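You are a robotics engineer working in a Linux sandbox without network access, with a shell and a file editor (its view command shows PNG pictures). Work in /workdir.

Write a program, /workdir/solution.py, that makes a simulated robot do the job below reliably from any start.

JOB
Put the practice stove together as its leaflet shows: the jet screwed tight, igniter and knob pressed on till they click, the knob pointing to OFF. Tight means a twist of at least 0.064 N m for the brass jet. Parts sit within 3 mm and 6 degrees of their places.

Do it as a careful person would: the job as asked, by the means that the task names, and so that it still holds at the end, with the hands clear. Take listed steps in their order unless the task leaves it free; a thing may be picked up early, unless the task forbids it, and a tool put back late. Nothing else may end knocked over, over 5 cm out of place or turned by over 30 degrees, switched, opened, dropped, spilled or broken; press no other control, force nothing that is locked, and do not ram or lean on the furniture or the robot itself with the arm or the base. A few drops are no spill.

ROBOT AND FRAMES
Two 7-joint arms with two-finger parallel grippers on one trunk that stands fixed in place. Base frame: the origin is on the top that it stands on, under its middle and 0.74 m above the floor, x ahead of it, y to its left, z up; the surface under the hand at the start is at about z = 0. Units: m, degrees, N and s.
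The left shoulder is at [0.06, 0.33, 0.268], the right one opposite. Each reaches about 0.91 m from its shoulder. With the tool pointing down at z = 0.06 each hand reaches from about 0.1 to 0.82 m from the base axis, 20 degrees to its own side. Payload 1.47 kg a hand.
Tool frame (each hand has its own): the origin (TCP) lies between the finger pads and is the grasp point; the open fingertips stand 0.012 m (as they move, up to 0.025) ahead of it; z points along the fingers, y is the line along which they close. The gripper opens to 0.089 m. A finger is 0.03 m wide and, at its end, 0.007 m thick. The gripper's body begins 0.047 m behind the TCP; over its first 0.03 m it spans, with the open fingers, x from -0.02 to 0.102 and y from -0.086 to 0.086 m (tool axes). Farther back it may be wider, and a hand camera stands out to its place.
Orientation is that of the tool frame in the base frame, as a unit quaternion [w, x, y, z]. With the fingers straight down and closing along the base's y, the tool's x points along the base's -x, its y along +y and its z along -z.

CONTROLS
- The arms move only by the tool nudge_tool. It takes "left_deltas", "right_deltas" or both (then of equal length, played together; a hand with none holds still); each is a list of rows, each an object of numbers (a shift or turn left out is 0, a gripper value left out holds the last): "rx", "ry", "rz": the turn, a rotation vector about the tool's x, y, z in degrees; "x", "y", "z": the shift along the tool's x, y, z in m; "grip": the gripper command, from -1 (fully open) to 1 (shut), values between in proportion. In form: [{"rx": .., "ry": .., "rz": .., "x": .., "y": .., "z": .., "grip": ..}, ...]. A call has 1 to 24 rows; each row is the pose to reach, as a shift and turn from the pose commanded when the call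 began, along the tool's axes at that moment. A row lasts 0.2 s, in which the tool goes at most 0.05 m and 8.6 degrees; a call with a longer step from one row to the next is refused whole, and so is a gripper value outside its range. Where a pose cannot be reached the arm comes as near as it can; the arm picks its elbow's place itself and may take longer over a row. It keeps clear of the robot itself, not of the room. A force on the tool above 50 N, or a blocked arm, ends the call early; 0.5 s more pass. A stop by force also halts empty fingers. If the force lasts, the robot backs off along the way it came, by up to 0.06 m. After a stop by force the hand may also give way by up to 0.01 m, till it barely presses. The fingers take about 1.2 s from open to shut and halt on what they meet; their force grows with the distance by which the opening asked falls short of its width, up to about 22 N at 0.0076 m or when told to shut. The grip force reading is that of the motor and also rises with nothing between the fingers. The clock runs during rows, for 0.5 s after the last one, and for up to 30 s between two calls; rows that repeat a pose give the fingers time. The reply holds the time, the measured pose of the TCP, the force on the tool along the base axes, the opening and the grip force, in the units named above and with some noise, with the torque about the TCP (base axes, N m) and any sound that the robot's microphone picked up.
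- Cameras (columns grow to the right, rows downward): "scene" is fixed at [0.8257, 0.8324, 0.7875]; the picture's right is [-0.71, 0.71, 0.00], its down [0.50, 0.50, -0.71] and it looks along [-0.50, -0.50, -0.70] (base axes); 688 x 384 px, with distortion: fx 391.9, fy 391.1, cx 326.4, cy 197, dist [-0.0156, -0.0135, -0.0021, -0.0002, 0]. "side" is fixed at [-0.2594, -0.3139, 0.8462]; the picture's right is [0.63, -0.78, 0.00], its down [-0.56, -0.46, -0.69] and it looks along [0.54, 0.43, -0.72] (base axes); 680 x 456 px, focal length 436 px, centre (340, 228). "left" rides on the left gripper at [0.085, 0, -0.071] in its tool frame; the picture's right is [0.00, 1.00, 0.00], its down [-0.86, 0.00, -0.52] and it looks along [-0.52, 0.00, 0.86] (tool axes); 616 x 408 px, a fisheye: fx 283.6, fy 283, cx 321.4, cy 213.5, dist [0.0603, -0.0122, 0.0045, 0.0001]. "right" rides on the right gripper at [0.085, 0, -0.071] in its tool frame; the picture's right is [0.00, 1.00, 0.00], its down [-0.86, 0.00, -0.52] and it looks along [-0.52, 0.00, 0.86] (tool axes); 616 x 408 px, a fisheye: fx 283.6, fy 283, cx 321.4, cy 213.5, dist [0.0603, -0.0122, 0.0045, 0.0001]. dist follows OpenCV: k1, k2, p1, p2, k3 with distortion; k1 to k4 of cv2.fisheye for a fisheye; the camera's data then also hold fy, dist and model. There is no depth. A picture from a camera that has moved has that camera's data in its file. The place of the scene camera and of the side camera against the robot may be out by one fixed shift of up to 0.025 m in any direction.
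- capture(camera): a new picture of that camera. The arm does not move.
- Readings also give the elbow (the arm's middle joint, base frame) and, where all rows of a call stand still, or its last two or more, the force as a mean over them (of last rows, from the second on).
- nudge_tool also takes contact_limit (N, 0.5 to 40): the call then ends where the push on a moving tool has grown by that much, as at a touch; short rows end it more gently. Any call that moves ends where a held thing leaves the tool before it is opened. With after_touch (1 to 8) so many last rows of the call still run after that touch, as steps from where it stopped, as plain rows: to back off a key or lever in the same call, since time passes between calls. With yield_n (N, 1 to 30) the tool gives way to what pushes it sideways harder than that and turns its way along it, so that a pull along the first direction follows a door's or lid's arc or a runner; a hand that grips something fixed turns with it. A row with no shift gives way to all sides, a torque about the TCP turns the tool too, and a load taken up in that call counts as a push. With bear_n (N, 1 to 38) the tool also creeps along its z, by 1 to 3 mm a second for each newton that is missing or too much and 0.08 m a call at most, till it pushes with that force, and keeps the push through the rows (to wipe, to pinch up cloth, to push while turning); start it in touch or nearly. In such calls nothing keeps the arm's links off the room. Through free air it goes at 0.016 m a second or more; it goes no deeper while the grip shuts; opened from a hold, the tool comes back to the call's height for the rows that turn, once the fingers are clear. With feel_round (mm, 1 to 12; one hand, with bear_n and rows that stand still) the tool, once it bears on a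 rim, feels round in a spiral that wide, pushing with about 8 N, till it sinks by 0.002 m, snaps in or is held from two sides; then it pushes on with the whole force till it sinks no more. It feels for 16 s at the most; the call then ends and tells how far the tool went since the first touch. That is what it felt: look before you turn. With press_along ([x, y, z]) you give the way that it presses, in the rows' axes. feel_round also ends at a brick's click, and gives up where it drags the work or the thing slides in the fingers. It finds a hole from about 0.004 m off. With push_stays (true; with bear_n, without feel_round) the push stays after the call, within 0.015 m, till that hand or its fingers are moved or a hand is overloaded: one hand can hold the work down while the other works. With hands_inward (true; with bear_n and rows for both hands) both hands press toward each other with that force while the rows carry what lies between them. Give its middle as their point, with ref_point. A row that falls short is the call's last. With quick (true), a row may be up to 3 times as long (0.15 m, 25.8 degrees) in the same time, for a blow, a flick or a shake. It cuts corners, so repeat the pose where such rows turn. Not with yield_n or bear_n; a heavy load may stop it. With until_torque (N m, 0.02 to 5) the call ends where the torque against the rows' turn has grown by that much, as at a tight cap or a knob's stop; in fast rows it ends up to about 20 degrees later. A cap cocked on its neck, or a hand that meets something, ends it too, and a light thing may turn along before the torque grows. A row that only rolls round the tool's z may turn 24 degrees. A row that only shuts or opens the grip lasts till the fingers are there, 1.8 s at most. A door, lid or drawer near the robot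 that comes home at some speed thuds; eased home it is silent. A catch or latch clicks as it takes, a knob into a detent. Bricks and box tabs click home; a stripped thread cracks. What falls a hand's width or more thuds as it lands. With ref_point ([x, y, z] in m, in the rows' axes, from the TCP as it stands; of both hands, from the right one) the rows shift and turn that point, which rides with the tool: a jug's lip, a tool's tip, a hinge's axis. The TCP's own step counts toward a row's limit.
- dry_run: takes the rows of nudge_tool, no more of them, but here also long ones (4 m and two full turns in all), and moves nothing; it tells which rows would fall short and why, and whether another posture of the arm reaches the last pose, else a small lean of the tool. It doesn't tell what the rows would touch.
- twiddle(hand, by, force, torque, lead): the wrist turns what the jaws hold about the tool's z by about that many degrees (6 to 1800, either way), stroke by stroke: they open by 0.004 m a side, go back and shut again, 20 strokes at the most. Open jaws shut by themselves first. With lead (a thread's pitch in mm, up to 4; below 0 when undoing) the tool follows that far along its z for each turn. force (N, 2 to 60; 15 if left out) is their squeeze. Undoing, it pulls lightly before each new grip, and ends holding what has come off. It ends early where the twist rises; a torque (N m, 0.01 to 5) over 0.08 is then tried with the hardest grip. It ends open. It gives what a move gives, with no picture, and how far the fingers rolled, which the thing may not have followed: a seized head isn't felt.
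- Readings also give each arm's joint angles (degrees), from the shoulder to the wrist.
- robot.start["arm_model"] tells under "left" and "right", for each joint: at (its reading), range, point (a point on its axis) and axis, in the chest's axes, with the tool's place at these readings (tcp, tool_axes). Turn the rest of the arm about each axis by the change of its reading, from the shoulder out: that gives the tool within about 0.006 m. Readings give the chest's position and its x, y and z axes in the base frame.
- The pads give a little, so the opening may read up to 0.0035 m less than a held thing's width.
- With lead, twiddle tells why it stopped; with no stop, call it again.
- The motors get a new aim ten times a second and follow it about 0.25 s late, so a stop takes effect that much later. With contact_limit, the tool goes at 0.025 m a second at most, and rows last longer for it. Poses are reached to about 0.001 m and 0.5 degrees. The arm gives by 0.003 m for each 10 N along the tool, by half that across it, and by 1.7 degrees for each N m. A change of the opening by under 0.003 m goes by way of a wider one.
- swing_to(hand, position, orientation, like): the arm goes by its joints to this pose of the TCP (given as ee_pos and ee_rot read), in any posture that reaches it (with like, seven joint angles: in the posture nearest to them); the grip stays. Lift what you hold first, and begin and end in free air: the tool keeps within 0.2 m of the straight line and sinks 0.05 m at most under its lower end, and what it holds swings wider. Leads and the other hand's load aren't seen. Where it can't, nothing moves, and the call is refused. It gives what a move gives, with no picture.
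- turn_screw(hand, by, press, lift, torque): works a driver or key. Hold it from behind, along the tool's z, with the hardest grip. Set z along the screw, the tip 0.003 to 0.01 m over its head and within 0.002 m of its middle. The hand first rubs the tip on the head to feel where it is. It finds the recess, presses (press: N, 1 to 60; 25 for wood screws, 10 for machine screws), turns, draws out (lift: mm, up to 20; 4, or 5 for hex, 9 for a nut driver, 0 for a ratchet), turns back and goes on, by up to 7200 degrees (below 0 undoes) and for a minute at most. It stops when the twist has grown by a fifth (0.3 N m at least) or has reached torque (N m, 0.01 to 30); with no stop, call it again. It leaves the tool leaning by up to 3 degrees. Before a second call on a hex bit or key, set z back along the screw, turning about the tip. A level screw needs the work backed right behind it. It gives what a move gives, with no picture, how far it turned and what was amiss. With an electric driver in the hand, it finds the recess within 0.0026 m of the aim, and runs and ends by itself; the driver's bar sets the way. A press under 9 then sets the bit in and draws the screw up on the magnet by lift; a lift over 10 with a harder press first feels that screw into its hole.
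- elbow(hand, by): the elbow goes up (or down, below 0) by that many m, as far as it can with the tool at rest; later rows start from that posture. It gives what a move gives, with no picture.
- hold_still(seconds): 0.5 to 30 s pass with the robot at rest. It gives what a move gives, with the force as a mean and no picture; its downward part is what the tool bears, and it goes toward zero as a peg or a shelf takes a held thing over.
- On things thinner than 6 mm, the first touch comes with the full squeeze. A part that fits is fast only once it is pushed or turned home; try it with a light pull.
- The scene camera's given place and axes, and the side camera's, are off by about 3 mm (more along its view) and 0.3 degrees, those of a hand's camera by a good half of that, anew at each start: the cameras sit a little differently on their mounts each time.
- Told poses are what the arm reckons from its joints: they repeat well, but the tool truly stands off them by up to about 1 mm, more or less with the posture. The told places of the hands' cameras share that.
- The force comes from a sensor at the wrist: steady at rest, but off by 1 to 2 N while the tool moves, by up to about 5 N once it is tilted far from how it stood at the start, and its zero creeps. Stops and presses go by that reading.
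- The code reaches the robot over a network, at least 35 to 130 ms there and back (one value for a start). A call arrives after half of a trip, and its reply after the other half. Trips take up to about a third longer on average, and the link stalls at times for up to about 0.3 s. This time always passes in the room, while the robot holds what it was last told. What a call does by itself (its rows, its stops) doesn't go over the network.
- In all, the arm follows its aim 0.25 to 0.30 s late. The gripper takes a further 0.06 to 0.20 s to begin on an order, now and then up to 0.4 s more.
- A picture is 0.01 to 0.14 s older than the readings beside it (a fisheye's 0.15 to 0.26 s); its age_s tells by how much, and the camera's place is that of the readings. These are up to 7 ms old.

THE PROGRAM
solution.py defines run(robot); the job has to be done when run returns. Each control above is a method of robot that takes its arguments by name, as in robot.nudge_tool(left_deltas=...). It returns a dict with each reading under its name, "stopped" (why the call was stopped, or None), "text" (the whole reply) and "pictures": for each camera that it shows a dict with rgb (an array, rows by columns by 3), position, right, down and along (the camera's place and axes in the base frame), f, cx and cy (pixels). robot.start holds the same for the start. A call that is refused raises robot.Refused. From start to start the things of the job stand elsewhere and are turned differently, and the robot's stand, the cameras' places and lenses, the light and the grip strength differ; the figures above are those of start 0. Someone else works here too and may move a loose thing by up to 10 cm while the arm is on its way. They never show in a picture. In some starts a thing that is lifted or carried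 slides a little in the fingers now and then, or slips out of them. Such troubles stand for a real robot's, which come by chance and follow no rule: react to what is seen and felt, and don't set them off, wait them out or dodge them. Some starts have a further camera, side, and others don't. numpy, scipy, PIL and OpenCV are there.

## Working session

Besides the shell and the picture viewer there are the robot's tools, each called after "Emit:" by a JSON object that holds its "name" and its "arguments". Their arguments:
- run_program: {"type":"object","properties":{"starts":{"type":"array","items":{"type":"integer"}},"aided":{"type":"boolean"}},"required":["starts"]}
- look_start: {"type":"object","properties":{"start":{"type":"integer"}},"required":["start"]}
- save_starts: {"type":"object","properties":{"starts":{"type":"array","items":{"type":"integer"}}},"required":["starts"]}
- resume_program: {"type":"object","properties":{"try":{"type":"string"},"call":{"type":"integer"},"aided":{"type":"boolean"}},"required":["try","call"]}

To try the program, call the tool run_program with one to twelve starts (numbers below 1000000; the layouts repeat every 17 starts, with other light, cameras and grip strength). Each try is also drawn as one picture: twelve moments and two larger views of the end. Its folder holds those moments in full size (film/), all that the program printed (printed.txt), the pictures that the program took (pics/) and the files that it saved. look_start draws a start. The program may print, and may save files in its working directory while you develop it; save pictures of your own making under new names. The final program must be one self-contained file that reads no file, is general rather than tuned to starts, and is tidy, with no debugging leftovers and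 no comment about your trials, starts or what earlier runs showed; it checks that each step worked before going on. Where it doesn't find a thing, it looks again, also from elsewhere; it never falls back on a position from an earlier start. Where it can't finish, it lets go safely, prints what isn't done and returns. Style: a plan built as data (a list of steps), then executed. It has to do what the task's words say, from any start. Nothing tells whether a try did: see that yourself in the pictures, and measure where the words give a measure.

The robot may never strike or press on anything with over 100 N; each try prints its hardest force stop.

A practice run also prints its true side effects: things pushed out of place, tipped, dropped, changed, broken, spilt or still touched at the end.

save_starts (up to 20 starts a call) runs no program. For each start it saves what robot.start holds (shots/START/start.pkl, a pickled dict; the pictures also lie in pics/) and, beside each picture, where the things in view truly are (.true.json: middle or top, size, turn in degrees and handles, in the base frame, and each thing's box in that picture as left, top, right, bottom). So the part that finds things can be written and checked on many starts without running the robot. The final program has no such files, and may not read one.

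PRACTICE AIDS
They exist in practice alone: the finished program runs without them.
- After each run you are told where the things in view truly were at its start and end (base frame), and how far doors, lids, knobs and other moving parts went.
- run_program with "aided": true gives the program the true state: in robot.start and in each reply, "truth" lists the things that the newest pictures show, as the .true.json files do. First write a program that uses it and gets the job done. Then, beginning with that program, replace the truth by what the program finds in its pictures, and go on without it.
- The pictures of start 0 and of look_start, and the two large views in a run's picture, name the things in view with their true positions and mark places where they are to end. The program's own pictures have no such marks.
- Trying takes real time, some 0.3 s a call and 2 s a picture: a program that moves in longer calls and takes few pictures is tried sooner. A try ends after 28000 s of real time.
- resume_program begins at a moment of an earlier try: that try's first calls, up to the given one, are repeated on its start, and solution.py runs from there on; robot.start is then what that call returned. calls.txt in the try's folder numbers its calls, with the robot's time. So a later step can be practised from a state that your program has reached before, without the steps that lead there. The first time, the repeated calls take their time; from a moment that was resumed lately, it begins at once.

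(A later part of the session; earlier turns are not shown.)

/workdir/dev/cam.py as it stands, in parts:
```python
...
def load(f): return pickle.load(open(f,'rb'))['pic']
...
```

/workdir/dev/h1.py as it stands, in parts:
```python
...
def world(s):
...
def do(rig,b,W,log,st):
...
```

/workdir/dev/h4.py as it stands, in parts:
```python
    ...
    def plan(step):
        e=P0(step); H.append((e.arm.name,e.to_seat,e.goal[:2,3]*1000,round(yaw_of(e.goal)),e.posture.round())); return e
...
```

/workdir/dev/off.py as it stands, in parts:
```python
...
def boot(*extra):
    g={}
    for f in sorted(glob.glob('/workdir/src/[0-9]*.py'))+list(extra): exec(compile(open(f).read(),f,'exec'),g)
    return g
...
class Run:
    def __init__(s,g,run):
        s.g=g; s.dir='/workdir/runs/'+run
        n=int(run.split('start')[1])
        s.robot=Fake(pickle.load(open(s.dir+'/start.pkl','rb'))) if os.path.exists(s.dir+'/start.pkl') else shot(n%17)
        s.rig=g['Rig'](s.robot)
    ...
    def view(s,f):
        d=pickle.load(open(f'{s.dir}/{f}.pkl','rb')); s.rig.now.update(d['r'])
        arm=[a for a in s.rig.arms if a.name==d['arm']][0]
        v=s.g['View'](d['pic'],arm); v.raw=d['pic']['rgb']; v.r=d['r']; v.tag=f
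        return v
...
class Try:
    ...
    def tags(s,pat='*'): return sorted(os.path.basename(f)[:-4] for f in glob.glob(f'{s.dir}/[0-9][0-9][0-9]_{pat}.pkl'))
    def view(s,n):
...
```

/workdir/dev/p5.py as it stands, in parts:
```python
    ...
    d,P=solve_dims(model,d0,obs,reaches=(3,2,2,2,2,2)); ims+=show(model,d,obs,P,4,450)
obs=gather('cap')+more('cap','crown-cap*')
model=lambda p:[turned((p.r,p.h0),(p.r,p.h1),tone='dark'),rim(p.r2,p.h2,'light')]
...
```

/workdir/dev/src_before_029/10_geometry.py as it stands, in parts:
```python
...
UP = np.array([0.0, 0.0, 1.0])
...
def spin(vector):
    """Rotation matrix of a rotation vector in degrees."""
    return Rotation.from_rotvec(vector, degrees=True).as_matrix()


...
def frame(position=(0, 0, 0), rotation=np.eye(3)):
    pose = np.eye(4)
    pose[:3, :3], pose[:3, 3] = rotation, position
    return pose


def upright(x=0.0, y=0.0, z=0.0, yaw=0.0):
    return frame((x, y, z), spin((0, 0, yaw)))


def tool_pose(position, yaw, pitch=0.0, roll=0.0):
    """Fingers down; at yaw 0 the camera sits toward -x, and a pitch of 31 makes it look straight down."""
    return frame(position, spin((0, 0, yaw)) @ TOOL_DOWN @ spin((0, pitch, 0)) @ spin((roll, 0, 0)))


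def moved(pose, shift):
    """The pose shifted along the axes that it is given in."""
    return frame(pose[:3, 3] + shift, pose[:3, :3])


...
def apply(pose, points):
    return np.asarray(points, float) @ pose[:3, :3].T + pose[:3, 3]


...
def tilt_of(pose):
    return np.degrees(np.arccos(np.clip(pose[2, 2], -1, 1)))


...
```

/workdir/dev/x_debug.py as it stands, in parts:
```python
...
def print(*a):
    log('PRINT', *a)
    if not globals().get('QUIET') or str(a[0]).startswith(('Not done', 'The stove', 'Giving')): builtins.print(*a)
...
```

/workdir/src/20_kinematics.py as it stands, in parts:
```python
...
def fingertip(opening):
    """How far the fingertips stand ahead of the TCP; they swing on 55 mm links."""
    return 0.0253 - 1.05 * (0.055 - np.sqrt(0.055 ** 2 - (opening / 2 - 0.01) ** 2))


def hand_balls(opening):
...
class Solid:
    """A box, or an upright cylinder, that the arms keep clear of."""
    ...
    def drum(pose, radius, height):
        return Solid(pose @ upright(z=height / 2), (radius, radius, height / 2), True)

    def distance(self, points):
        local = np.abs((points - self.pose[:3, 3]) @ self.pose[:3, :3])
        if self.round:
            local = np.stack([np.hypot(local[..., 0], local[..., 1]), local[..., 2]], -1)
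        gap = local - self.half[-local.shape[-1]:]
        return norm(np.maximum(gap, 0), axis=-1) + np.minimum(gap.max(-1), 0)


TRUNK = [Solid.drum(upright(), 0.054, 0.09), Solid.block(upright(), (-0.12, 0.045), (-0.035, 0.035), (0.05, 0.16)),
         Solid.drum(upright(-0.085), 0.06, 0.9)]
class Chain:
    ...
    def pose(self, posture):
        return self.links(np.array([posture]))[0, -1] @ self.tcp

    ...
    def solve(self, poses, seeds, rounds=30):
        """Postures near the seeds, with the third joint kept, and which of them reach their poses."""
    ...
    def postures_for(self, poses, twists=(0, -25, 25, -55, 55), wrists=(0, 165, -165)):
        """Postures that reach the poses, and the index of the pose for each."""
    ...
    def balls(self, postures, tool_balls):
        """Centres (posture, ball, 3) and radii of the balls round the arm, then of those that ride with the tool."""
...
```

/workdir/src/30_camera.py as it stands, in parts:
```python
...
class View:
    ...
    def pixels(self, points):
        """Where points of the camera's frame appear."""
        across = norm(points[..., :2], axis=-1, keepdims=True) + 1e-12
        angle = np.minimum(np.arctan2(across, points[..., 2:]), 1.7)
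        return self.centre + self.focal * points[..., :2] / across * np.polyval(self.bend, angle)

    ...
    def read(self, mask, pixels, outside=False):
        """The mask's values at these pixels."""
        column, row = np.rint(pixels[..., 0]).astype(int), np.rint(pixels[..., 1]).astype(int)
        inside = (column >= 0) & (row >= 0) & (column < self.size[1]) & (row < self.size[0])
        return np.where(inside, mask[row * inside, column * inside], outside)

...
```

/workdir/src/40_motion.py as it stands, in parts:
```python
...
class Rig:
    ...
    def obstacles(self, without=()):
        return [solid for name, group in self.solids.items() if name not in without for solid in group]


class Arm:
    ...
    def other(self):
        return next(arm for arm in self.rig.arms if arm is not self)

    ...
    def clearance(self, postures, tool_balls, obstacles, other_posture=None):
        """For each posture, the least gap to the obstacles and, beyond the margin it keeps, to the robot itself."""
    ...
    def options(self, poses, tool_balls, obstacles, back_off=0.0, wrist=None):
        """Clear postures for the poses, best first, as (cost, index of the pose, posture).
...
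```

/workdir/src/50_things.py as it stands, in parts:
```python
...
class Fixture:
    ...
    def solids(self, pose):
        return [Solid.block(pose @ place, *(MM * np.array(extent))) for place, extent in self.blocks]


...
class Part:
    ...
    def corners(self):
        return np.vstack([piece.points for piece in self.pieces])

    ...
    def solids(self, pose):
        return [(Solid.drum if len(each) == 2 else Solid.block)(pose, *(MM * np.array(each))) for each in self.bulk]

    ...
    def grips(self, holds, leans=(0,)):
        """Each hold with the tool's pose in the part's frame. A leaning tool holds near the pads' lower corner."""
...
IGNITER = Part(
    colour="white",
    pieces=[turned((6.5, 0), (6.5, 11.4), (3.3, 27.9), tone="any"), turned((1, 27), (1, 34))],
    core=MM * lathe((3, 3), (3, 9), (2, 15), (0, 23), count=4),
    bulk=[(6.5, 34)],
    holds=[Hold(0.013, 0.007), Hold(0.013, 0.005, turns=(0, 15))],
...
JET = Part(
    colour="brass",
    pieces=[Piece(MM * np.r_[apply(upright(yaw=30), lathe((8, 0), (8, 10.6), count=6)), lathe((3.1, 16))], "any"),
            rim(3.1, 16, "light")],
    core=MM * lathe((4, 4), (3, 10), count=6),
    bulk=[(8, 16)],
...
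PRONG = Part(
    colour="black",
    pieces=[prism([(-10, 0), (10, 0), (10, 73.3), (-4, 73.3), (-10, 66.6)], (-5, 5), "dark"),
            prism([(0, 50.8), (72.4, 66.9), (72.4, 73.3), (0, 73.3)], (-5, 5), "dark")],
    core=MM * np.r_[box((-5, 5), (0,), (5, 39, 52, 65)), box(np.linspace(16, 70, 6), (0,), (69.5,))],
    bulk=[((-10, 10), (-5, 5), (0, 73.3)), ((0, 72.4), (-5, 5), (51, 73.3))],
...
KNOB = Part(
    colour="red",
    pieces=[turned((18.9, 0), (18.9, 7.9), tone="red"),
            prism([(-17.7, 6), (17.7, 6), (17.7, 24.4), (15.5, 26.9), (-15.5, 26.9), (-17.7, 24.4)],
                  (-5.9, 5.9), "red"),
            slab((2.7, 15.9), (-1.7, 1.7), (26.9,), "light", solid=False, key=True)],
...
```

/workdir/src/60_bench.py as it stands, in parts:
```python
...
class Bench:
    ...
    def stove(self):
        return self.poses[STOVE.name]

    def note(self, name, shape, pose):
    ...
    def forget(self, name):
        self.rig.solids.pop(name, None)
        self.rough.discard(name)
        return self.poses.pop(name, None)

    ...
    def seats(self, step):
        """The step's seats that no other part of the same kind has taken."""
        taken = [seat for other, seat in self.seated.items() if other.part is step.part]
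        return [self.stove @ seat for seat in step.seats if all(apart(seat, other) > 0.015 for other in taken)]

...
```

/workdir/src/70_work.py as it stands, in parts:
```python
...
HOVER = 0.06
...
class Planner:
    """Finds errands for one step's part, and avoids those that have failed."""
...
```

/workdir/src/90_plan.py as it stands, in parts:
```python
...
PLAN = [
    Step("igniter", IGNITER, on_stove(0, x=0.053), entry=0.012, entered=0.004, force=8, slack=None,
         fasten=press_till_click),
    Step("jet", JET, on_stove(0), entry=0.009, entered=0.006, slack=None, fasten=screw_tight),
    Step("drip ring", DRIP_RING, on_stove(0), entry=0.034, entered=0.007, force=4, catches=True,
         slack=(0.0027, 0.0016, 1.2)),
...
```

View /workdir/v/a.png

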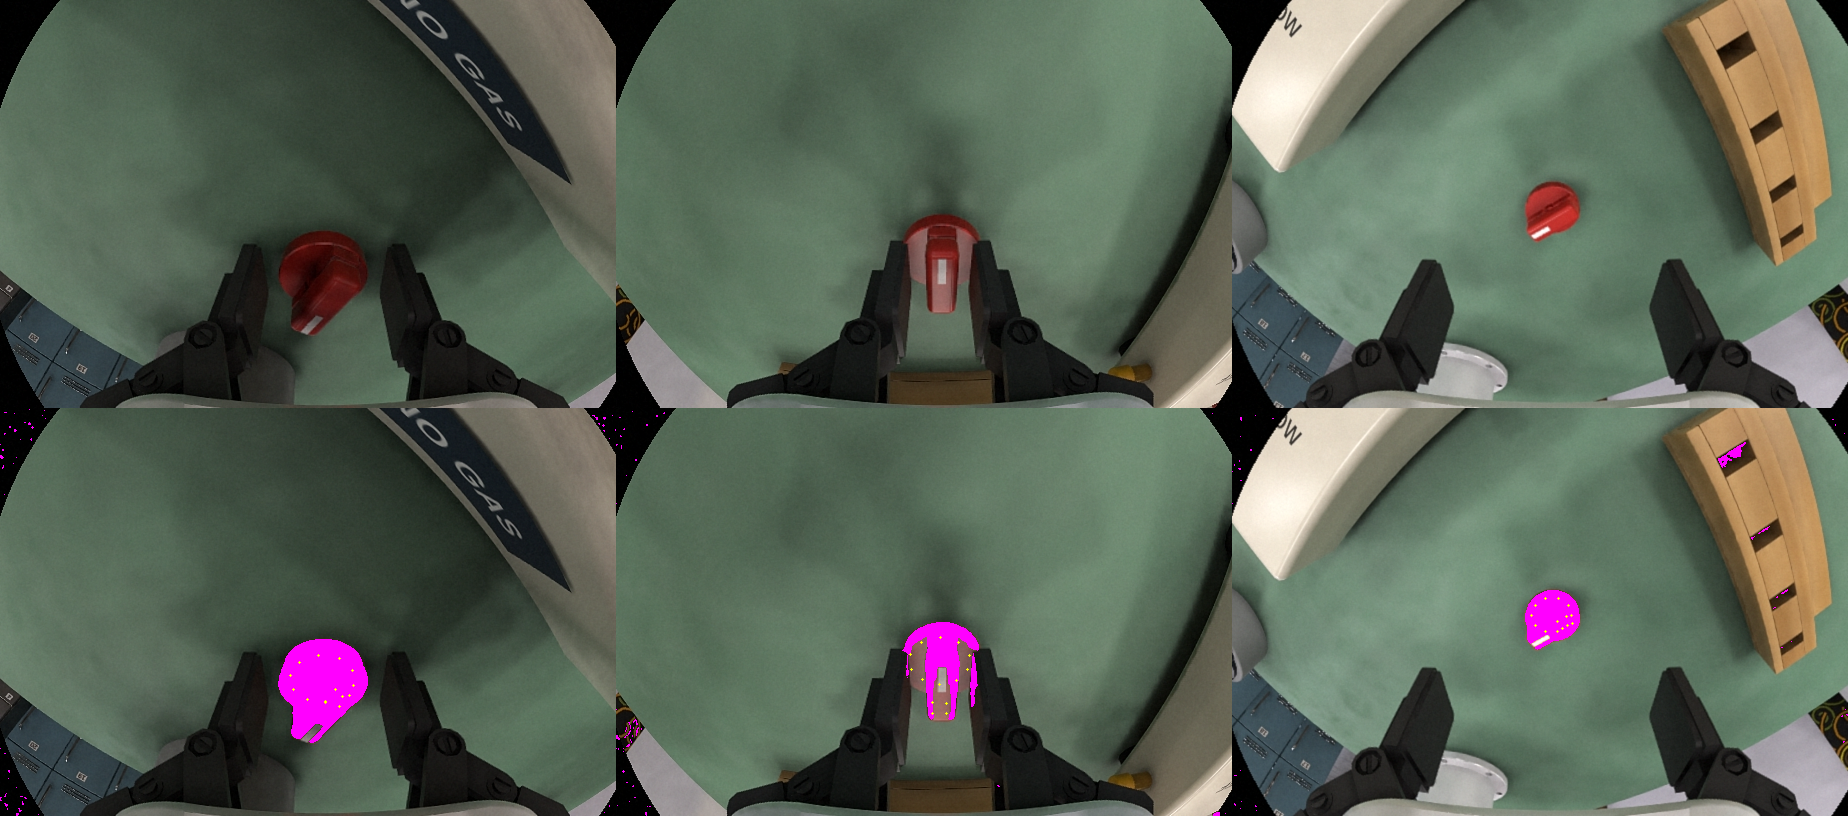

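```bash
cd /workdir/runs; python3 - <<'EOF'
import json,glob,os,numpy as np,cv2
def sheet(run,sel,out,cols=4):
    ims=[]
    for n in sel:
        f=glob.glob(f'{run}/pics/{n:03d}_*.png')[0]; im=cv2.convertScaleAbs(cv2.imread(f),alpha=1.25); im=cv2.resize(im,(462,306),interpolation=cv2.INTER_AREA)
        cv2.putText(im,os.path.basename(f),(5,15),0,0.5,(0,255,255),1); ims.append(im)
    while len(ims)%cols: ims.append(np.zeros_like(ims[0]))
    cv2.imwrite(out,np.vstack([np.hstack(ims[i:i+cols]) for i in range(0,len(ims),cols)]))
M=np.eye(4); M[:3,3]=(0.085,0,-0.071); M[:3,:3]=np.array([[0,1,0],[-0.8555,0,-0.5178],[-0.5178,0,0.8555]]).T
np.set_printoptions(precision=0,suppress=True)
for run in ('029_start85','029_start86'):
    for f in sorted(glob.glob(run+'/pics/*.json'),key=lambda f:int(os.path.basename(f).split('_')[0])):
        d=json.load(open(f)); n=int(os.path.basename(f).split('_')[0])
        if n==0: continue
        C=np.eye(4); C[:3,3]=d['position']; C[:3,:3]=np.array([d['right'],d['down'],d['along']]).T; T=C@np.linalg.inv(M)
        if (run.endswith('85') and n>90 and T[2,3]<0.05) or (run.endswith('86') and 480<n<700): print(run[-2:],os.path.basename(f)[:-5],T[:3,3]*1000,'tilt %.0f'%np.degrees(np.arccos(-T[2,2])),end=' | ')
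    print()
EOF
```

```text
85 092_left [220. 501.  31.] tilt 0 | 85 137_left [164. 201.  27.] tilt nan | 85 186_left [152. 266.  30.] tilt 45 | 85 255_left [152. 266.  30.] tilt 45 | 85 683_left [152. 266.  30.] tilt 45 | 
86 481_right [  23. -205.   39.] tilt 1 | 86 486_right [  24. -206.   99.] tilt nan | 86 496_right [ 126. -185.  124.] tilt 1 | 86 500_right [ 104. -176.  123.] tilt nan | 86 504_right [ 121. -199.  181.] tilt 12 | 86 518_left [ 148. -151.   39.] tilt 1 | 86 523_left [ 149. -151.   98.] tilt 0 | 86 530_left [220. 129. 183.] tilt nan | 86 541_left [225. 129. 189.] tilt nan | 86 544_left [221. 132. 188.] tilt nan | 86 550_right [ 140. -407.   93.] tilt 30 | 86 555_right [ 138. -408.   33.] tilt 30 | 86 560_right [ 139. -406.   93.] tilt 30 | 86 565_right [ 275. -472.   76.] tilt 30 | 86 577_right [ 283. -477.   99.] tilt 0 | 86 580_right [ 274. -457.  100.] tilt nan | 86 583_right [ 260. -480.   99.] tilt 0 | 86 589_right [ 272. -472.   29.] tilt nan | 86 594_right [ 271. -471.   90.] tilt 0 | 86 605_right [ 414. -267.  123.] tilt nan | 86 608_right [ 413. -243.  123.] tilt nan | 86 612_right [ 393. -255.  123.] tilt nan | 86 616_right [392. -66. 110.] tilt 1 | 86 620_right [419. -73. 168.] tilt 12 | 86 624_right [419. -65. 168.] tilt 12 | 86 626_right [419. -65. 168.] tilt 12 | 86 630_right [390. -64. 113.] tilt 1 | 86 634_right [396. -82. 113.] tilt 0 | 86 638_right [396. -82. 113.] tilt 0 | 86 641_right [412. -80. 171.] tilt 12 | 86 645_right [392. -61. 113.] tilt nan | 86 648_right [390. -64. 113.] tilt 0 | 86 652_right [395. -82. 113.] tilt nan | 86 655_right [414. -77. 170.] tilt 12 | 86 669_left [385. -74.  37.] tilt 34 | 86 674_left [385. -73.  95.] tilt 35 | 86 683_left [335. 343.  74.] tilt 30 | 86 694_left [343. 347.  98.] tilt nan | 86 697_left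 [321. 350.  98.] tilt nan | <stdin>:16: RuntimeWarning: invalid value encountered in arccos
```

```bash
cd /workdir/runs; cat > /workdir/dev/ps.py <<'EOF'
import json,glob,os,sys,numpy as np,cv2
# contact sheet of a plain run's pictures: ps.py run cols n n n
run=glob.glob('/workdir/runs/'+sys.argv[1])[0]; cols=int(sys.argv[2]); ims=[]
for n in map(int,sys.argv[3:]):
    f=glob.glob(f'{run}/pics/{n:03d}_*.png')[0]; im=cv2.convertScaleAbs(cv2.imread(f),alpha=1.25)
    if cols>3: im=cv2.resize(im,(462,306),interpolation=cv2.INTER_AREA)
    cv2.putText(im,os.path.basename(f),(5,15),0,0.5,(0,255,255),1); ims.append(im)
while len(ims)%cols: ims.append(np.zeros_like(ims[0]))
cv2.imwrite('/workdir/v/a.png',np.vstack([np.hstack(ims[i:i+cols]) for i in range(0,len(ims),cols)]))
EOF
ls 029_start85/pics/*.png | xargs -n1 basename | sort -n | awk -F_ '$1>125 && $1<215' | tr '\n' ' '; sed -n 178,196p 029_start85/calls.txt | tr '\n' ';'; python3 ../dev/ps.py 029_start85 3 137 186 255; cp ../v/a.png ../v/b.png; python3 ../dev/ps.py 029_start86 4 594 605 608 612 616 620 641 655 669 674 683 694
```

```text
129_left.png 137_left.png 143_left.png 148_left.png 153_left.png 158_left.png 166_left.png 173_left.png 186_left.png 200_left.png 208_left.png 178 281.2 s swing_to;179 282.4 s swing_to;180 283.7 s swing_to;181 285.4 s swing_to;182 286.5 s hold_still;183 286.6 s capture;184 294.7 s hold_still;185 294.8 s capture;186 296.9 s swing_to;187 298.1 s swing_to;188 299.3 s swing_to;189 301.0 s swing_to;190 302.6 s swing_to;191 303.7 s hold_still;192 303.9 s capture;193 305.5 s swing_to;194 306.6 s hold_still;195 306.7 s capture;196 315.9 s swing_to;
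```

View /workdir/v/b.png

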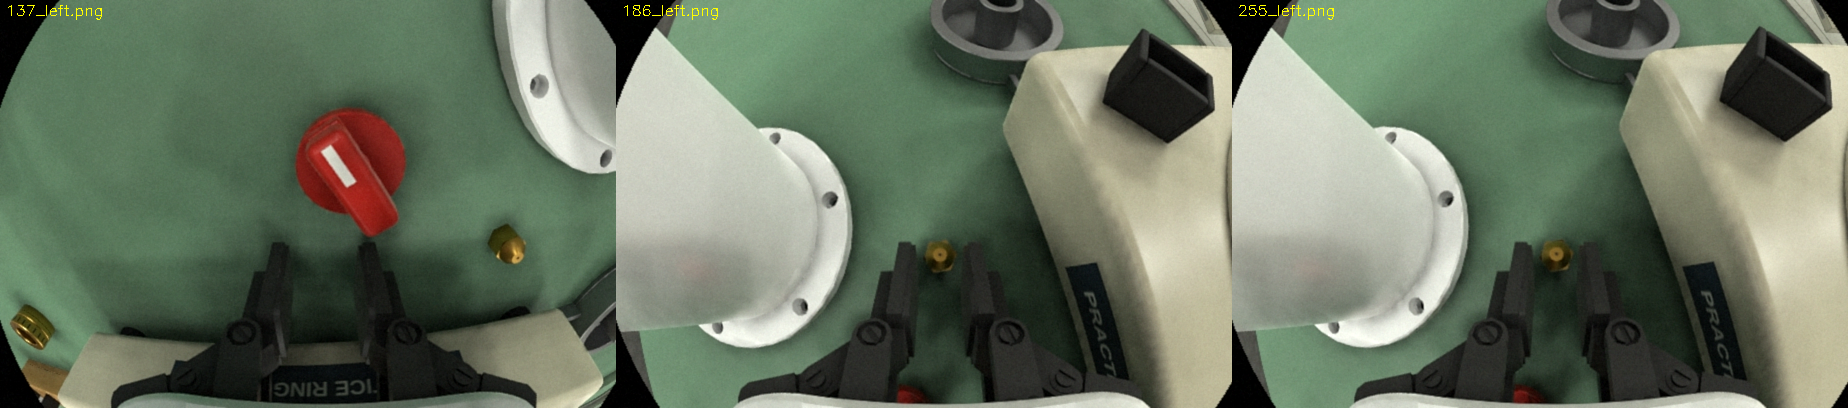

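View /workdir/v/a.png

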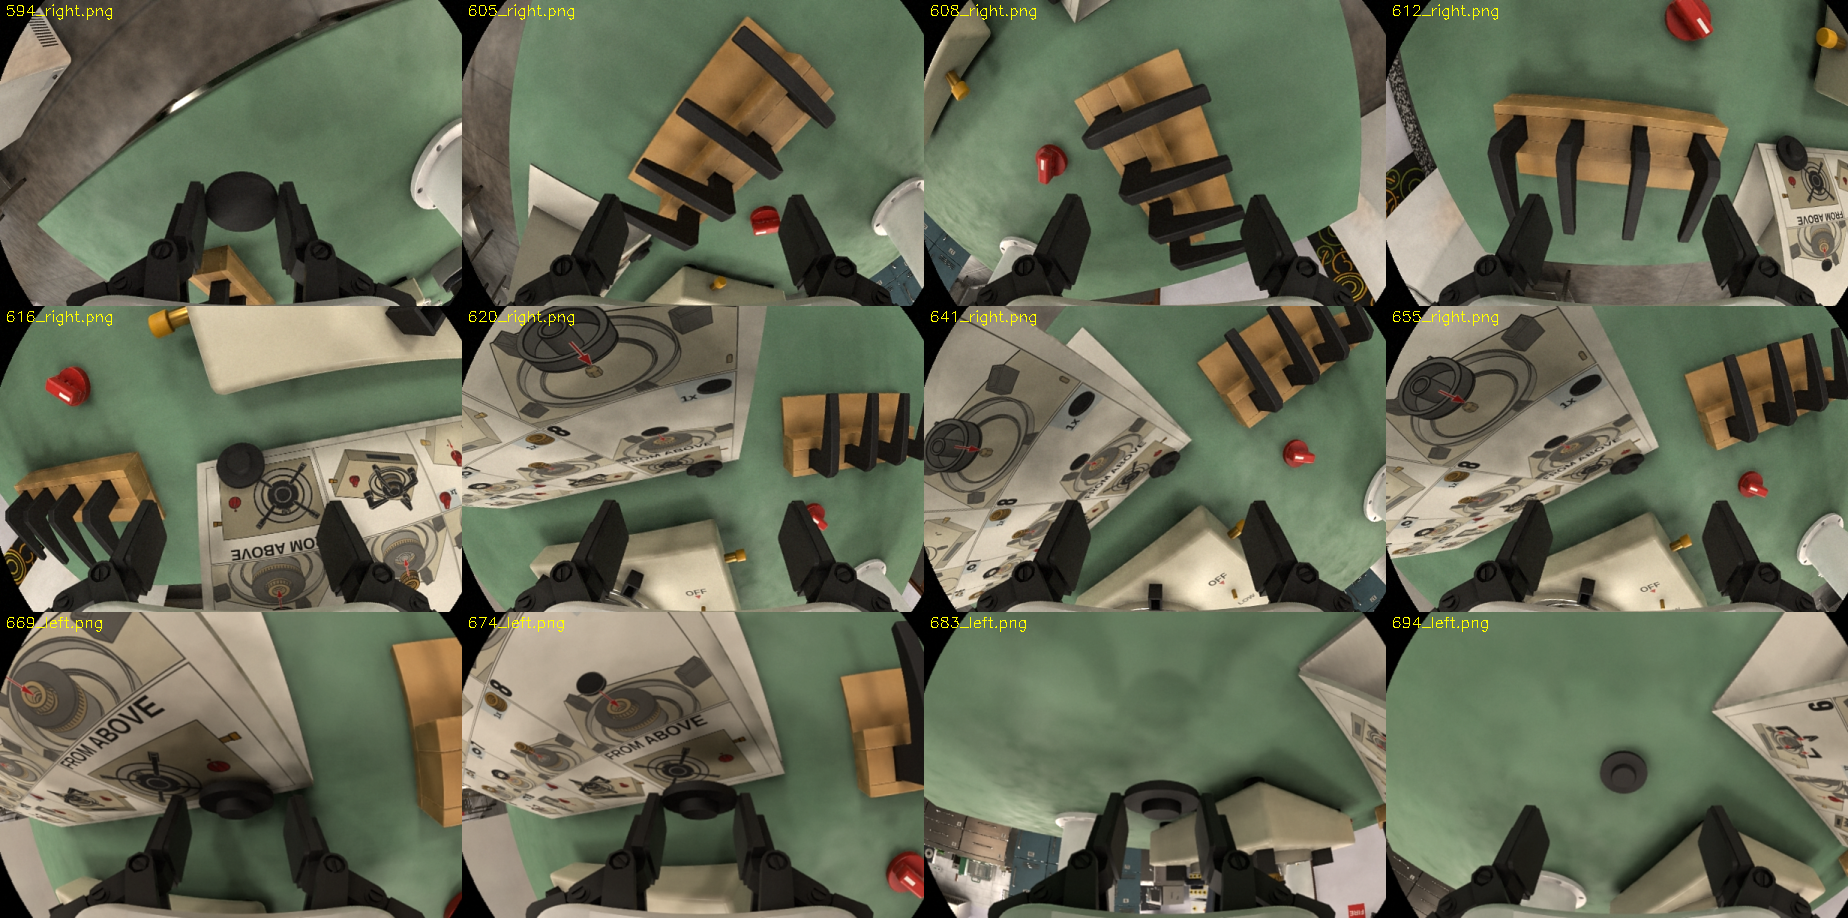

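```bash
cd /workdir/dev; head -30 h2.py h3.py h4.py h5.py | cut -c1-220; cat > u2.py <<'EOF'
from h1 import *
rig,b,_,log=world(0); st=PLAN[1]
b.note('igniter',IGNITER,b.stove@PLAN[0].seats[0]); b.seated[PLAN[0]]=PLAN[0].seats[0]
for yaw in (-99,-90,-110):
  for knob in (1,0):
    if not knob: K=b.forget('knob')
    b.note('jet',JET,upright(.159,.288,0,yaw)); p=Planner(b,st)
    try:
        e=p.plan(); T=e.source@e.planned; print(yaw,knob,e.arm.name,e.posture,T[:3,3]*1000,180-tilt_of(T),e.hold,p.spare,'jet in tool',apply(inv(T),(.159,.288,.008))*1000)
    except Trouble as t: print(yaw,knob,t)
    if not knob: b.note('knob',KNOB,K)
EOF
OMP_NUM_THREADS=1 python3 u2.py
```

```text
==> h2.py <==
# top-down plot of the layouts
from h1 import *
ims=[]
for s in range(17):
    rig,b,W,log=world(s)
    im=np.full((360,420,3),255,np.uint8); k=330
    def px(p): return (int(230-p[1]*k),int(290-p[0]*k))
    for name,group in list(rig.solids.items())+[('trunk',TRUNK)]:
        for so in group:
            if so.round: cv2.circle(im,px(so.pose[:3,3]),int(so.half[0]*k)+1,(0,0,200),1)
            else:
                c=apply(so.pose,box(*[(-h,h) for h in so.half])); cv2.polylines(im,[cv2.convexHull(np.array([px(p) for p in c]))],True,(90,90,90),1)
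        if name not in('stove','leaflet','trunk','prong holder') and 'prong' not in name: cv2.putText(im,name.split()[-1][:4] if 'ring' not in name.split()[-1] else name[:4],px(group[0].pose[:3,3]),0,0.35,(200,0,0),1)
    for a in rig.arms: cv2.circle(im,px(a.chain.shoulder),int(.064*k),(0,150,0),2)
    cv2.putText(im,str(s),(5,15),0,0.5,(0,0,0),1); ims.append(im)
ims+= [ims[0]*0+255]*3
cv2.imwrite('/workdir/v/a.png',np.vstack([np.hstack(ims[i:i+4]) for i in range(0,20,4)]))

==> h3.py <==
# random placement test: put one part anywhere plausible, and see whether it can be fetched
from h1 import *
rng=np.random.default_rng(int(sys.argv[1])); bad=0
for k in range(int(sys.argv[2])):
    s=int(rng.integers(17)); rig,b,W,log=world(s); n=int(rng.choice([0,0,1,1,2,3,4,5,6,7,12,12])); st=PLAN[n]
    if st.name not in b.poses: continue
    for e in PLAN[:n]: P=b.seats(e)[0]; b.note(e.name,e.part,P); b.seated[e]=inv(b.stove)@P
    P=b.forget(st.name); r=st.part.corners[:,0].max()
    for _ in range(100):
        a=rng.uniform(0,6.28); d=rng.uniform(.06,.1); Q=upright(P[0,3]+d*np.cos(a),P[1,3]+d*np.sin(a),0,rng.uniform(0,360))
        p=Q[:3,3]+.003*UP
        if min(so.distance(p) for so in rig.obstacles()+TRUNK[:1])>r+.012 and min(norm(p[:2]-x.chain.shoulder[:2]) for x in rig.arms)>.085+r: break
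    b.note(st.name,st.part,Q); t0=time.time()
    try: o=do(rig,b,W,log,st)
    except Trouble as e: o=f'** {e}'
    if '*' in o or 'lean' in o: print(s,st.name,Q[:2,3]*1000,'stove',b.stove[:2,3]*1000,o,'%.0fs'%(time.time()-t0),flush=True)
print('done',k+1)

==> h4.py <==
from h1 import *
def case(s,name,x,y,yaws):
  for yaw in yaws:
    rig,b,W,log=world(s); n=[e.name for e in PLAN].index(name); st=PLAN[n]
    for e in PLAN[:n]: b.note(e.name,e.part,b.stove@e.seat); b.seated.append(e)
    b.note(name,st.part,upright(x/1000,y/1000,0,yaw))
    P0=W.plan
    def plan(step):
        e=P0(step); H.append((e.arm.name,e.to_seat,e.goal[:2,3]*1000,round(yaw_of(e.goal)),e.posture.round())); return e
    W.plan=plan; H=[]
    try: o=do(rig,b,W,log,st)
    except Trouble as e: o=f'** {e} {H}'
    print(s,name,yaw,o)
case(14,'knob',167,105,range(0,180,30)); case(7,'knob',186,-355,range(0,180,30)); case(13,'knob',9,-198,range(0,180,30)); case(2,'igniter',87,440,[0,10,20])

==> h5.py <==
from h1 import *
s=int(sys.argv[1]); rig,b,W,log=world(s)
print('stove',b.stove[:2,3]*1000,yaw_of(b.stove),'holder',b.poses['prong holder'][:2,3]*1000,yaw_of(b.poses['prong holder']))
for st in PLAN:
    if st.part is PRONG: break
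    P=b.seats(st)[0]; b.note(st.name,st.part,P); b.seated[st]=inv(b.stove)@P
st=PLAN[8]
grips=PRONG.grips(PRONG.holds); balls=hand_balls(0.024)
ob=rig.obstacles([x.name for x in PLAN[:12]])
for what,poses,up in (('slot',[b.poses['prong holder']@x for x in SLOTS],HOVER),('socket',[b.stove@x for x in SOCKETS],0.061)):
  for P in poses:
    print(what,P[:2,3]*1000,'%.0f'%yaw_of(P),[(a.name[0],sorted({(int(n),'F' if q[5]<0 else 'n') for c,n,q in a.options([P@g for _,g in grips],balls,ob,up)})) for a in rig.arms])
-99 1 neither hand can get at it as it seems to lie
-99 0 neither hand can get at it as it seems to lie
-90 1 neither hand can get at it as it seems to lie
-90 0 neither hand can get at it as it seems to lie
-110 1 neither hand can get at it as it seems to lie
-110 0 neither hand can get at it as it seems to lie
```

```bash
cd /workdir/dev; cat > h7.py <<'EOF'
# random moves of 6-10 cm: can the part be fetched?  h7.py seed count  (cases are reproducible)
from h1 import *
def case(seed,k):
    rng=np.random.default_rng([seed,k])
    while True:
        s=int(rng.integers(17)); rig,b,W,log=world(s); n=int(rng.choice([0,1,2,3,4,5,6,7,12])); st=PLAN[n]
        if st.name not in b.poses: continue
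        for e in PLAN[:n]: P=b.seats(e)[0]; b.note(e.name,e.part,P); b.seated[e]=inv(b.stove)@P
        P=b.forget(st.name); r=st.part.corners[:,0].max()
        for _ in range(100):
            a=rng.uniform(0,6.28); d=rng.uniform(.06,.1); Q=upright(P[0,3]+d*np.cos(a),P[1,3]+d*np.sin(a),0,rng.uniform(0,360))
            p=Q[:3,3]+.003*UP
            if min(so.distance(p) for so in rig.obstacles()+TRUNK[:1])>r+.02 and min(norm(p[:2]-x.chain.shoulder[:2]) for x in rig.arms)>.085+r:
                b.note(st.name,st.part,Q); return s,rig,b,log,st,Q
def run_case(seed,k):
    s,rig,b,log,st,Q=case(seed,k); t0=time.time()
    try: o=do(rig,b,None,log,st)
    except Trouble as e: o=f'** {e}'
    near=min((min(so.distance(Q[:3,3]+.003*UP) for so in v),n) for n,v in rig.solids.items() if n!=st.name)
    print(f'{seed}:{k}',s,st.name,Q[:2,3]*1000,'near %s %.0f'%(near[1],near[0]*1000),'base %.0f'%(1000*min(norm(Q[:2,3]-x.chain.shoulder[:2]) for x in rig.arms)),o,'%.0fs'%(time.time()-t0),flush=True)
if __name__=='__main__':
    if ':' in sys.argv[1]:
        for a in sys.argv[1:]: run_case(*map(int,a.split(':')))
    else:
        for k in range(int(sys.argv[2])): run_case(int(sys.argv[1]),k)
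EOF
for s in 1 2; do OMP_NUM_THREADS=1 timeout 570 python3 h7.py $s 200 > /tmp/h7_$s.txt 2>&1 & done; wait; cat /tmp/h7_[12].txt | wc -l; grep -h '\*\*' /tmp/h7_[12].txt; grep -ohE 'lean [0-9]+' /tmp/h7_[12].txt | sort -k2 -n | uniq -c; grep -hE 'lean (38|45|[5-9][0-9])' /tmp/h7_[12].txt | cut -c1-150
```

```text
269
1:61 1 jet [-49. 314.] near stove 173 base 110 ** neither hand can get at it as it seems to lie 22s
2:31 1 jet [-29. 297.] near stove 148 base 95 ** neither hand can get at it as it seems to lie 15s
2:54 8 igniter [86. 36.] near jet 53 base 295 ** neither hand can get at it as it seems to lie 2s
      5 lean 0
      3 lean 8
     23 lean 15
      1 lean 22
      8 lean 30
      1 lean 38
      4 lean 45
      1 lean 52
1:21 10 crown cap [103.   8.] near stove 105 base 325 r[lean 38 from [103.   8.]]8/4 r0/6  7s
1:57 4 igniter [108. 244.] near crown cap 68 base 99 lF[lean 45 from [108. 244.]]22/13 l5/7  17s
1:59 1 jet [-50. 288.] near stove 164 base 118 lF[lean 52 from [-50. 288.]]9/7 l5/9  12s
2:72 8 jet [ 39. -73.] near knob 117 base 258 rF[lean 45 from [ 39. -73.]]9/8 r1/7  8s
2:73 9 jet [163. 289.] near stove 65 base 111 lF[lean 45 from [163. 289.]]14/7 l5/8  10s
2:78 4 jet [154. 348.] near burner cup 112 base 96 lF[lean 45 from [154. 348.]]10/6 l5/8  9s
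```

```bash
cd /workdir/dev; cat > u3.py <<'EOF'
from h7 import *
def c85():
    rig,b,_,log=world(0); st=PLAN[1]
    b.note('igniter',IGNITER,b.stove@PLAN[0].seats[0]); b.seated[PLAN[0]]=PLAN[0].seats[0]; Q=upright(.159,.288,0,-99); b.note('jet',JET,Q); return 0,rig,b,log,st,Q
def count(rig,b,st,Q,leans,sides,margin,rests,without,back=HOVER):
    g['ARM_MARGIN'],g['TRUNK_MARGIN']=margin; out=[]
    part=st.part; hold=part.holds[-1]; obstacles=rig.obstacles([st.name,*without]); balls=hand_balls(hold.width+0.005)
    G=[]
    for _,grip in part.grips([hold],leans):
        for s in sides:
            tip=frame((0,0,fingertip(hold.width))); G.append(moved(Q@grip@tip@frame(rotation=spin((s,0,0)))@inv(tip),UP*0.011*abs(np.sin(np.radians(s)))))
    for arm in rig.arms:
        n=0; r0=arm.other.rest.copy()
        for rest in rests:
            arm.other.rest=r0 if rest is None else np.array(rest,float); n=max(n,len({i for _,i,_ in arm.options(G,balls,obstacles,back)}))
        arm.other.rest=r0; out.append(n)
    return out
L=(0,-15,15,-30,30,-45,45); M=(0.024,0.018)
for name,c in (('85',c85()),('1:61',case(1,61)),('2:31',case(2,31)),('2:54',case(2,54))):
    s,rig,b,log,st,Q=c; loose=[x.name for x in PLAN if x not in b.seated and x.part is not PRONG]
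    print(name,st.name,'base',count(rig,b,st,Q,L,(0,),M,[None],[]),
      'side12',count(rig,b,st,Q,L,(-12,12),M,[None],[]),
      'side20',count(rig,b,st,Q,L,(-20,20),M,[None],[]),
      'margin',count(rig,b,st,Q,L,(0,),(0.014,0.01),[None],[]),
      'rests',count(rig,b,st,Q,L,(0,),M,[(a,l,0,135 if l<0 else 100,0,80,-90) for a in (-120,-60,60,120) for l in (-35,10)],[]),
      'alone',count(rig,b,st,Q,L,(0,),M,[None],loose),
      'lean60',count(rig,b,st,Q,(-52,52,-60,60,-68,68),(0,),M,[None],[]),
      'back30',count(rig,b,st,Q,L,(0,),M,[None],[],0.03),flush=True)
EOF
OMP_NUM_THREADS=1 timeout 570 python3 u3.py
```

```text
85 jet base [0, 0] side12 [0, 0] side20 [1, 0] margin [0, 0] rests [0, 0] alone [0, 0] lean60 [0, 0] back30 [0, 0]
1:61 jet base [0, 0] side12 [0, 0] side20 [0, 0] margin [0, 0] rests [0, 0] alone [0, 0] lean60 [0, 0] back30 [0, 0]
2:31 jet base [0, 0] side12 [0, 0] side20 [0, 0] margin [0, 0] rests [0, 0] alone [0, 0] lean60 [0, 0] back30 [0, 0]
2:54 igniter base [0, 0] side12 [0, 0] side20 [0, 0] margin [1, 0] rests [0, 0] alone [0, 0] lean60 [0, 0] back30 [0, 0]
```

```bash
cd /workdir/dev; sed -i 's/^L=(0,-15/if __name__!="__main__": raise SystemExit\nL=(0,-15/' u3.py; cat > u4.py <<'EOF'
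from h7 import *
src=open('u3.py').read(); exec(src[src.index('def c85'):src.index('def count')])
rng=np.random.default_rng(0)
for name,c in (('85',c85()),('1:61',case(1,61)),('2:31',case(2,31)),('2:54',case(2,54))):
    s,rig,b,log,st,Q=c; ob=rig.obstacles([st.name]); balls=hand_balls(0.02)
    N=30000; par=np.c_[rng.uniform(0,360,N),rng.uniform(-50,85,N),rng.uniform(-45,45,N)]
    P=np.array([tool_pose(Q[:3,3]+UP*(0.004+0.013*abs(np.sin(np.radians(p)))+0.015*abs(np.sin(np.radians(r)))),y,p,r)@frame((0,0,-fingertip(.015))) for y,p,r in par])
    C=np.einsum('nab,kb->nka',P[:,:3,:3],balls[:,:3])+P[:,None,:3,3]
    gap=np.min([C[...,2]-balls[:,3]+0.003,*(so.distance(C)-balls[:,3] for so in ob),*(so.distance(C)-balls[:,3]-0.012 for so in TRUNK),
        *(Solid.drum(upright(*a.chain.shoulder[:2]),0.05,0.3).distance(C)-balls[:,3]-0.016 for a in rig.arms)],axis=0).min(1)
    ok=np.flatnonzero(gap>0.002)[:1500]; print(name,'hand free',(gap>0.002).mean())
    for arm in rig.arms:
        q0,i0=arm.chain.postures_for(P[ok],twists=(0,-25,25,-55,55))
        idx=np.repeat(np.arange(len(ok)),20); seeds=rng.uniform(*arm.chain.limits.T,(len(idx),7)); q,good=arm.chain.solve(P[ok][idx],seeds,rounds=40)
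        for what,qq,ii in (('usual',q0,i0),('random',q[good],idx[good])):
            if not len(qq): print('  ',arm.name,what,'no ik'); continue
            cl=np.concatenate([arm.clearance(qq[k:k+500],balls,ob,arm.other.rest) for k in range(0,len(qq),500)]); sel=cl>0.002
            print('  ',arm.name,what,len(qq),'clear',len(set(ii[sel])),'best %.0f'%(cl.max()*1000))
            o=np.flatnonzero(sel); o=o[np.argsort(np.abs(par[ok][ii[o],2]))][:3]
            for j in o: print('       ypr',par[ok][ii[j]],'q',qq[j],'%.0f'%(cl[j]*1000))
EOF
OMP_NUM_THREADS=1 timeout 570 python3 u4.py; python3 -c "
import pickle;print(pickle.load(open('/workdir/shots/0/start.pkl','rb'))['arm_model']['left']['range'])"
```

```text
85 hand free 0.0134
   left usual 4349 clear 182 best 12
       ypr [178. -10.  11.] q [  13.    4.   25.  159.  170.  -32. -136.] 4
       ypr [178. -10.  11.] q [ -15.    6.   55.  160.  165.  -33. -130.] 4
       ypr [178. -10.  11.] q [ -15.    6.   55.  160.  165.  -33. -130.] 4
   left random 2252 clear 173 best 12
       ypr [186.  -7.  11.] q [ 155.   -4. -116.  161.  168.  -31. -125.] 4
       ypr [186.  -7.  11.] q [ 167.   -3. -129.  161.  170.  -31. -127.] 4
       ypr [187.  -2.  14.] q [143.  -9. -90. 164. 153. -33. -94.] 2
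   right usual 5050 clear 152 best 12
       ypr [ 92. -44.  15.] q [  55.   36.   25.  113. -135.   19.  -66.] 2
       ypr [ 92. -44.  15.] q [  28.   51.   55.  118. -131.   35.  -89.] 2
       ypr [103. -36.  16.] q [ 84.  35.   0. 126.  14. -20. 152.] 2
   right random 3220 clear 147 best 12
       ypr [103. -36.  16.] q [  52.   38.   26.  110. -120.   10.  -94.] 2
       ypr [103. -36.  16.] q [ 100.   38.  -26.  124.  -30.  -22. -160.] 2
       ypr [103. -36.  16.] q [  63.   36.   13.  108. -124.    5.  -84.] 2
1:61 hand free 0.33673333333333333
   left usual 13982 clear 0 best -11
   left random 9092 clear 0 best -11
   right usual 7791 clear 0 best -11
   right random 6912 clear 0 best -11
2:31 hand free 0.2556333333333333
   left usual 14033 clear 0 best -25
   left random 9374 clear 0 best -25
   right usual 10123 clear 0 best -25
   right random 8196 clear 0 best -25
2:54 hand free 0.028633333333333334
   left usual 3361 clear 182 best 13
       ypr [264. -38.  -1.] q [ 84. -12.   0. 171. 159.  18.  10.] 4
       ypr [264. -38.  -1.] q [ 84. -12.   0. 171. 159.  18.  10.] 4
       ypr [264. -38.  -1.] q [105. -12. -25. 170. 164.  16.  -0.] 4
   left random 1993 clear 177 best 13
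       ypr [264. -38.  -1.] q [-131.   16. -137.  173.  151.   22.   30.] 4
       ypr [264. -38.  -1.] q [-115.   13. -156.  172.  155.   19.   20.] 4
       ypr [261. -38.  -4.] q [-148.   35. -102.  177.  145.   33.   59.] 5
   right usual 5916 clear 88 best 13
       ypr [334.  16.  10.] q [ 32.  45.  55. 113. 155. -46. 123.] 4
       ypr [334.  16.  10.] q [ 21.  14.  55. 145.  12.  34. -89.] 4
       ypr [334.  16.  10.] q [ 133.   15.  -55.  142.   45.   45. -114.] 4
   right random 5802 clear 88 best 13
       ypr [334.  16.  10.] q [ -80.   -9.  158.  144.   35.   39. -106.] 4
       ypr [334.  16.  10.] q [  62.    8.   15.  144.   27.   37. -101.] 4
       ypr [334.  16.  10.] q [ 34.  11.  43. 145.  19.  35. -95.] 4
[[-175.0, 175.0], [-116.0, 118.0], [-175.0, 175.0], [-3.0, 181.0], [-175.0, 175.0], [-95.0, 178.0], [-175.0, 175.0]]
```

```bash
cd /workdir/dev; cat x_drop.py; cat > /tmp/fl.py <<'EOF'
import glob,pickle,os,numpy as np,collections
for d in sorted(glob.glob('/workdir/runs/0[12]*')):
    seen=collections.OrderedDict()
    for f in sorted(glob.glob(d+'/[0-9][0-9][0-9]_*.pkl')):
        tag=os.path.basename(f)[:-4]
        if 'close_in' not in tag: continue
        r=pickle.load(open(f,'rb'))['r']
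        for t in r.get('truth') or []:
            if t['name']!='pan prong' and t['name'].split()[-1] in tag and t.get('tilt',0)>50: seen.setdefault((t['name'],round(t['tilt']/10)*10,tuple(np.round(t['centre'],2).tolist())),[]).append(tag[:3])
    for k,v in seen.items(): print(os.path.basename(d),k,v[0],len(v))
EOF
python3 /tmp/fl.py; cat ../runs/023*/log.txt | grep -E "PRINT.*slipped" | sed -E 's/.*PRINT ([a-z ]+).*/\1/' | sort | uniq -c
```

```text
# ---- development only: lets parts fall on purpose, to practise the recovery
QUIET = GO_ON = True
ROUNDS = 12
DROPS = dict(rng=None, done=set(), left=None)
ODDS = {'igniter': .9, 'jet': .8, 'knob': .7, 'drip ring': .35, 'burner cup': .35, 'flame ring': .35, 'flame ring cover': .35, 'crown': .5, 'crown cap': .5}
_bring = Fitter.bring
def bring(self):
    if DROPS['rng'] is None: DROPS['rng'] = np.random.default_rng(int(abs(self.bench.stove[0, 3]) * 1e7))
    rng, e = DROPS['rng'], self.errand; arm = e.arm
    if self.step.name not in DROPS['done']:
        DROPS['done'].add(self.step.name)
        if rng.uniform() < ODDS.get(self.step.name, .55):
            way = [arm.posture] + (arm.route(arm.posture, e.end, arm.tool_balls(), self.rig.obstacles(), low=True) or [])
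            lengths = np.r_[0, np.cumsum([np.abs(b - a)[:6].max() + 1e-3 for a, b in zip(way, way[1:])])]
            at = lambda s: np.array([np.interp(s, lengths, np.array(way)[:, j]) for j in range(7)])
            s = rng.uniform() ** 1.3 * lengths[-1]
            arm.travel(at(max(s - 7, 0)))
            rows = arm.rows_to(arm.chain.pose(at(min(s + 7, lengths[-1]))), rng.uniform(.012, .03))
            rows += [dict(rows[-1]) for _ in range(3)]
            for row in rows[max(len(rows) // 2 - 2, 0):]: row['grip'] = float(1 - 2 * (arm.opening + .012) / FULL_OPENING)
            self.rig.call('nudge_tool', **{arm.name + '_deltas': rows})
            log('  INJECTED drop, share %.2f' % (s / lengths[-1]))
            arm.check(dict(stopped='left the tool'))
    _bring(self)
Fitter.bring = bring
_search = Bench.search
def search(self, step, near):
    if near is not None and self.close_in(step, near): return
    raise Hopeless('not seen nearby')
Bench.search = search
023_start57 ('spark igniter', 100, (0.35, 0.57, 0.0)) 020 3
023_start58 ('spark igniter', 90, (0.36, 0.09, 0.08)) 020 6
023_start58 ('spark igniter', 90, (0.36, 0.1, 0.08)) 030 21
023_start58 ('brass jet', 90, (0.52, 0.03, 0.01)) 056 15
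023_start58 ('brass jet', 90, (0.33, 0.44, 0.01)) 074 3
023_start58 ('crown cap', 180, (0.3, -0.03, 0.08)) 148 3
023_start63 ('brass jet', 90, (0.29, 0.07, 0.08)) 050 3
023_start63 ('brass flame ring', 180, (0.4, 0.25, 0.01)) 080 6
023_start63 ('brass flame ring', 180, (0.32, 0.03, 0.1)) 094 3
023_start63 ('brass flame ring', 180, (0.32, 0.02, 0.1)) 103 9
023_start63 ('brass flame ring', 180, (0.31, 0.03, 0.1)) 121 3
023_start63 ('brass crown', 90, (0.28, -0.01, 0.09)) 133 3
023_start63 ('brass crown', 180, (0.28, -0.14, 0.08)) 139 42
023_start64 ('spark igniter', 100, (0.14, 0.59, 0.0)) 020 3
023_start64 ('crown cap', 90, (-1.6, -1.01, -0.72)) 114 9
023_start65 ('brass jet', 90, (0.48, 0.16, 0.01)) 029 24
023_start65 ('brass jet', 90, (0.3, 0.43, 0.01)) 062 3
023_start67 ('crown cap', 180, (0.14, -0.13, 0.01)) 079 3
      3 burner cup
      6 crown
      7 crown cap
      4 drip ring
      6 flame ring
      6 flame ring cover
      8 igniter
      6 jet
      6 knob
     16 pan prong 
```

```bash
cd /workdir/dev; cat > u5.py <<'EOF'
from off import *
import cv2
g=boot(); globals().update(g)
rows=[]
for run,ns,name in (('023_start63',(80,81,82),'brass flame ring'),('023_start63',(139,140,141),'brass crown'),('023_start67',(79,80,81),'crown cap'),('023_start58',(148,149,150),'crown cap')):
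    t=Try(g,run); ims=[]
    key={'brass flame ring':'flame-ring','brass crown':'crown','crown cap':'crown-cap'}[name]
    up=[x for r in ('023_start56','023_start57','023_start59','023_start64','023_start65','019_start35') for x in [(r,k) for k in Try(g,r).tags(key+'_close_in')]]
    ups=[]
    for r,k in up:
        v=Try(g,r).view(k); T=[x for x in v.r['truth'] if x['name']==name]
        if T and T[0]['tilt']<3 and len(ups)<3: ups.append(v)
    for v in [t.view(n) for n in ns]+ups:
        T=[x for x in v.r['truth'] if x['name']==name][0]; c=v.pixels(apply(inv(v.pose),T['centre'])); s=int(max(T['size'])*1.5*283/norm(v.pose[:3,3]-T['centre']))
        im=cv2.resize(cv2.getRectSubPix(np.ascontiguousarray(v.raw[:,:,::-1]),(s,s),tuple(map(float,c))),(300,300),interpolation=cv2.INTER_CUBIC)
        im=cv2.convertScaleAbs(im,alpha=2.2 if 'cap' in name else 1.3); cv2.putText(im,'%s %d'%(v.tag[:3],T['tilt']),(3,14),0,.5,(0,255,255),1); ims.append(im)
    while len(ims)<6: ims.append(ims[0]*0)
    rows.append(np.hstack(ims))
cv2.imwrite('/workdir/v/a.png',np.vstack(rows))
EOF
OMP_NUM_THREADS=1 python3 u5.py
```

```text
(no output)
```

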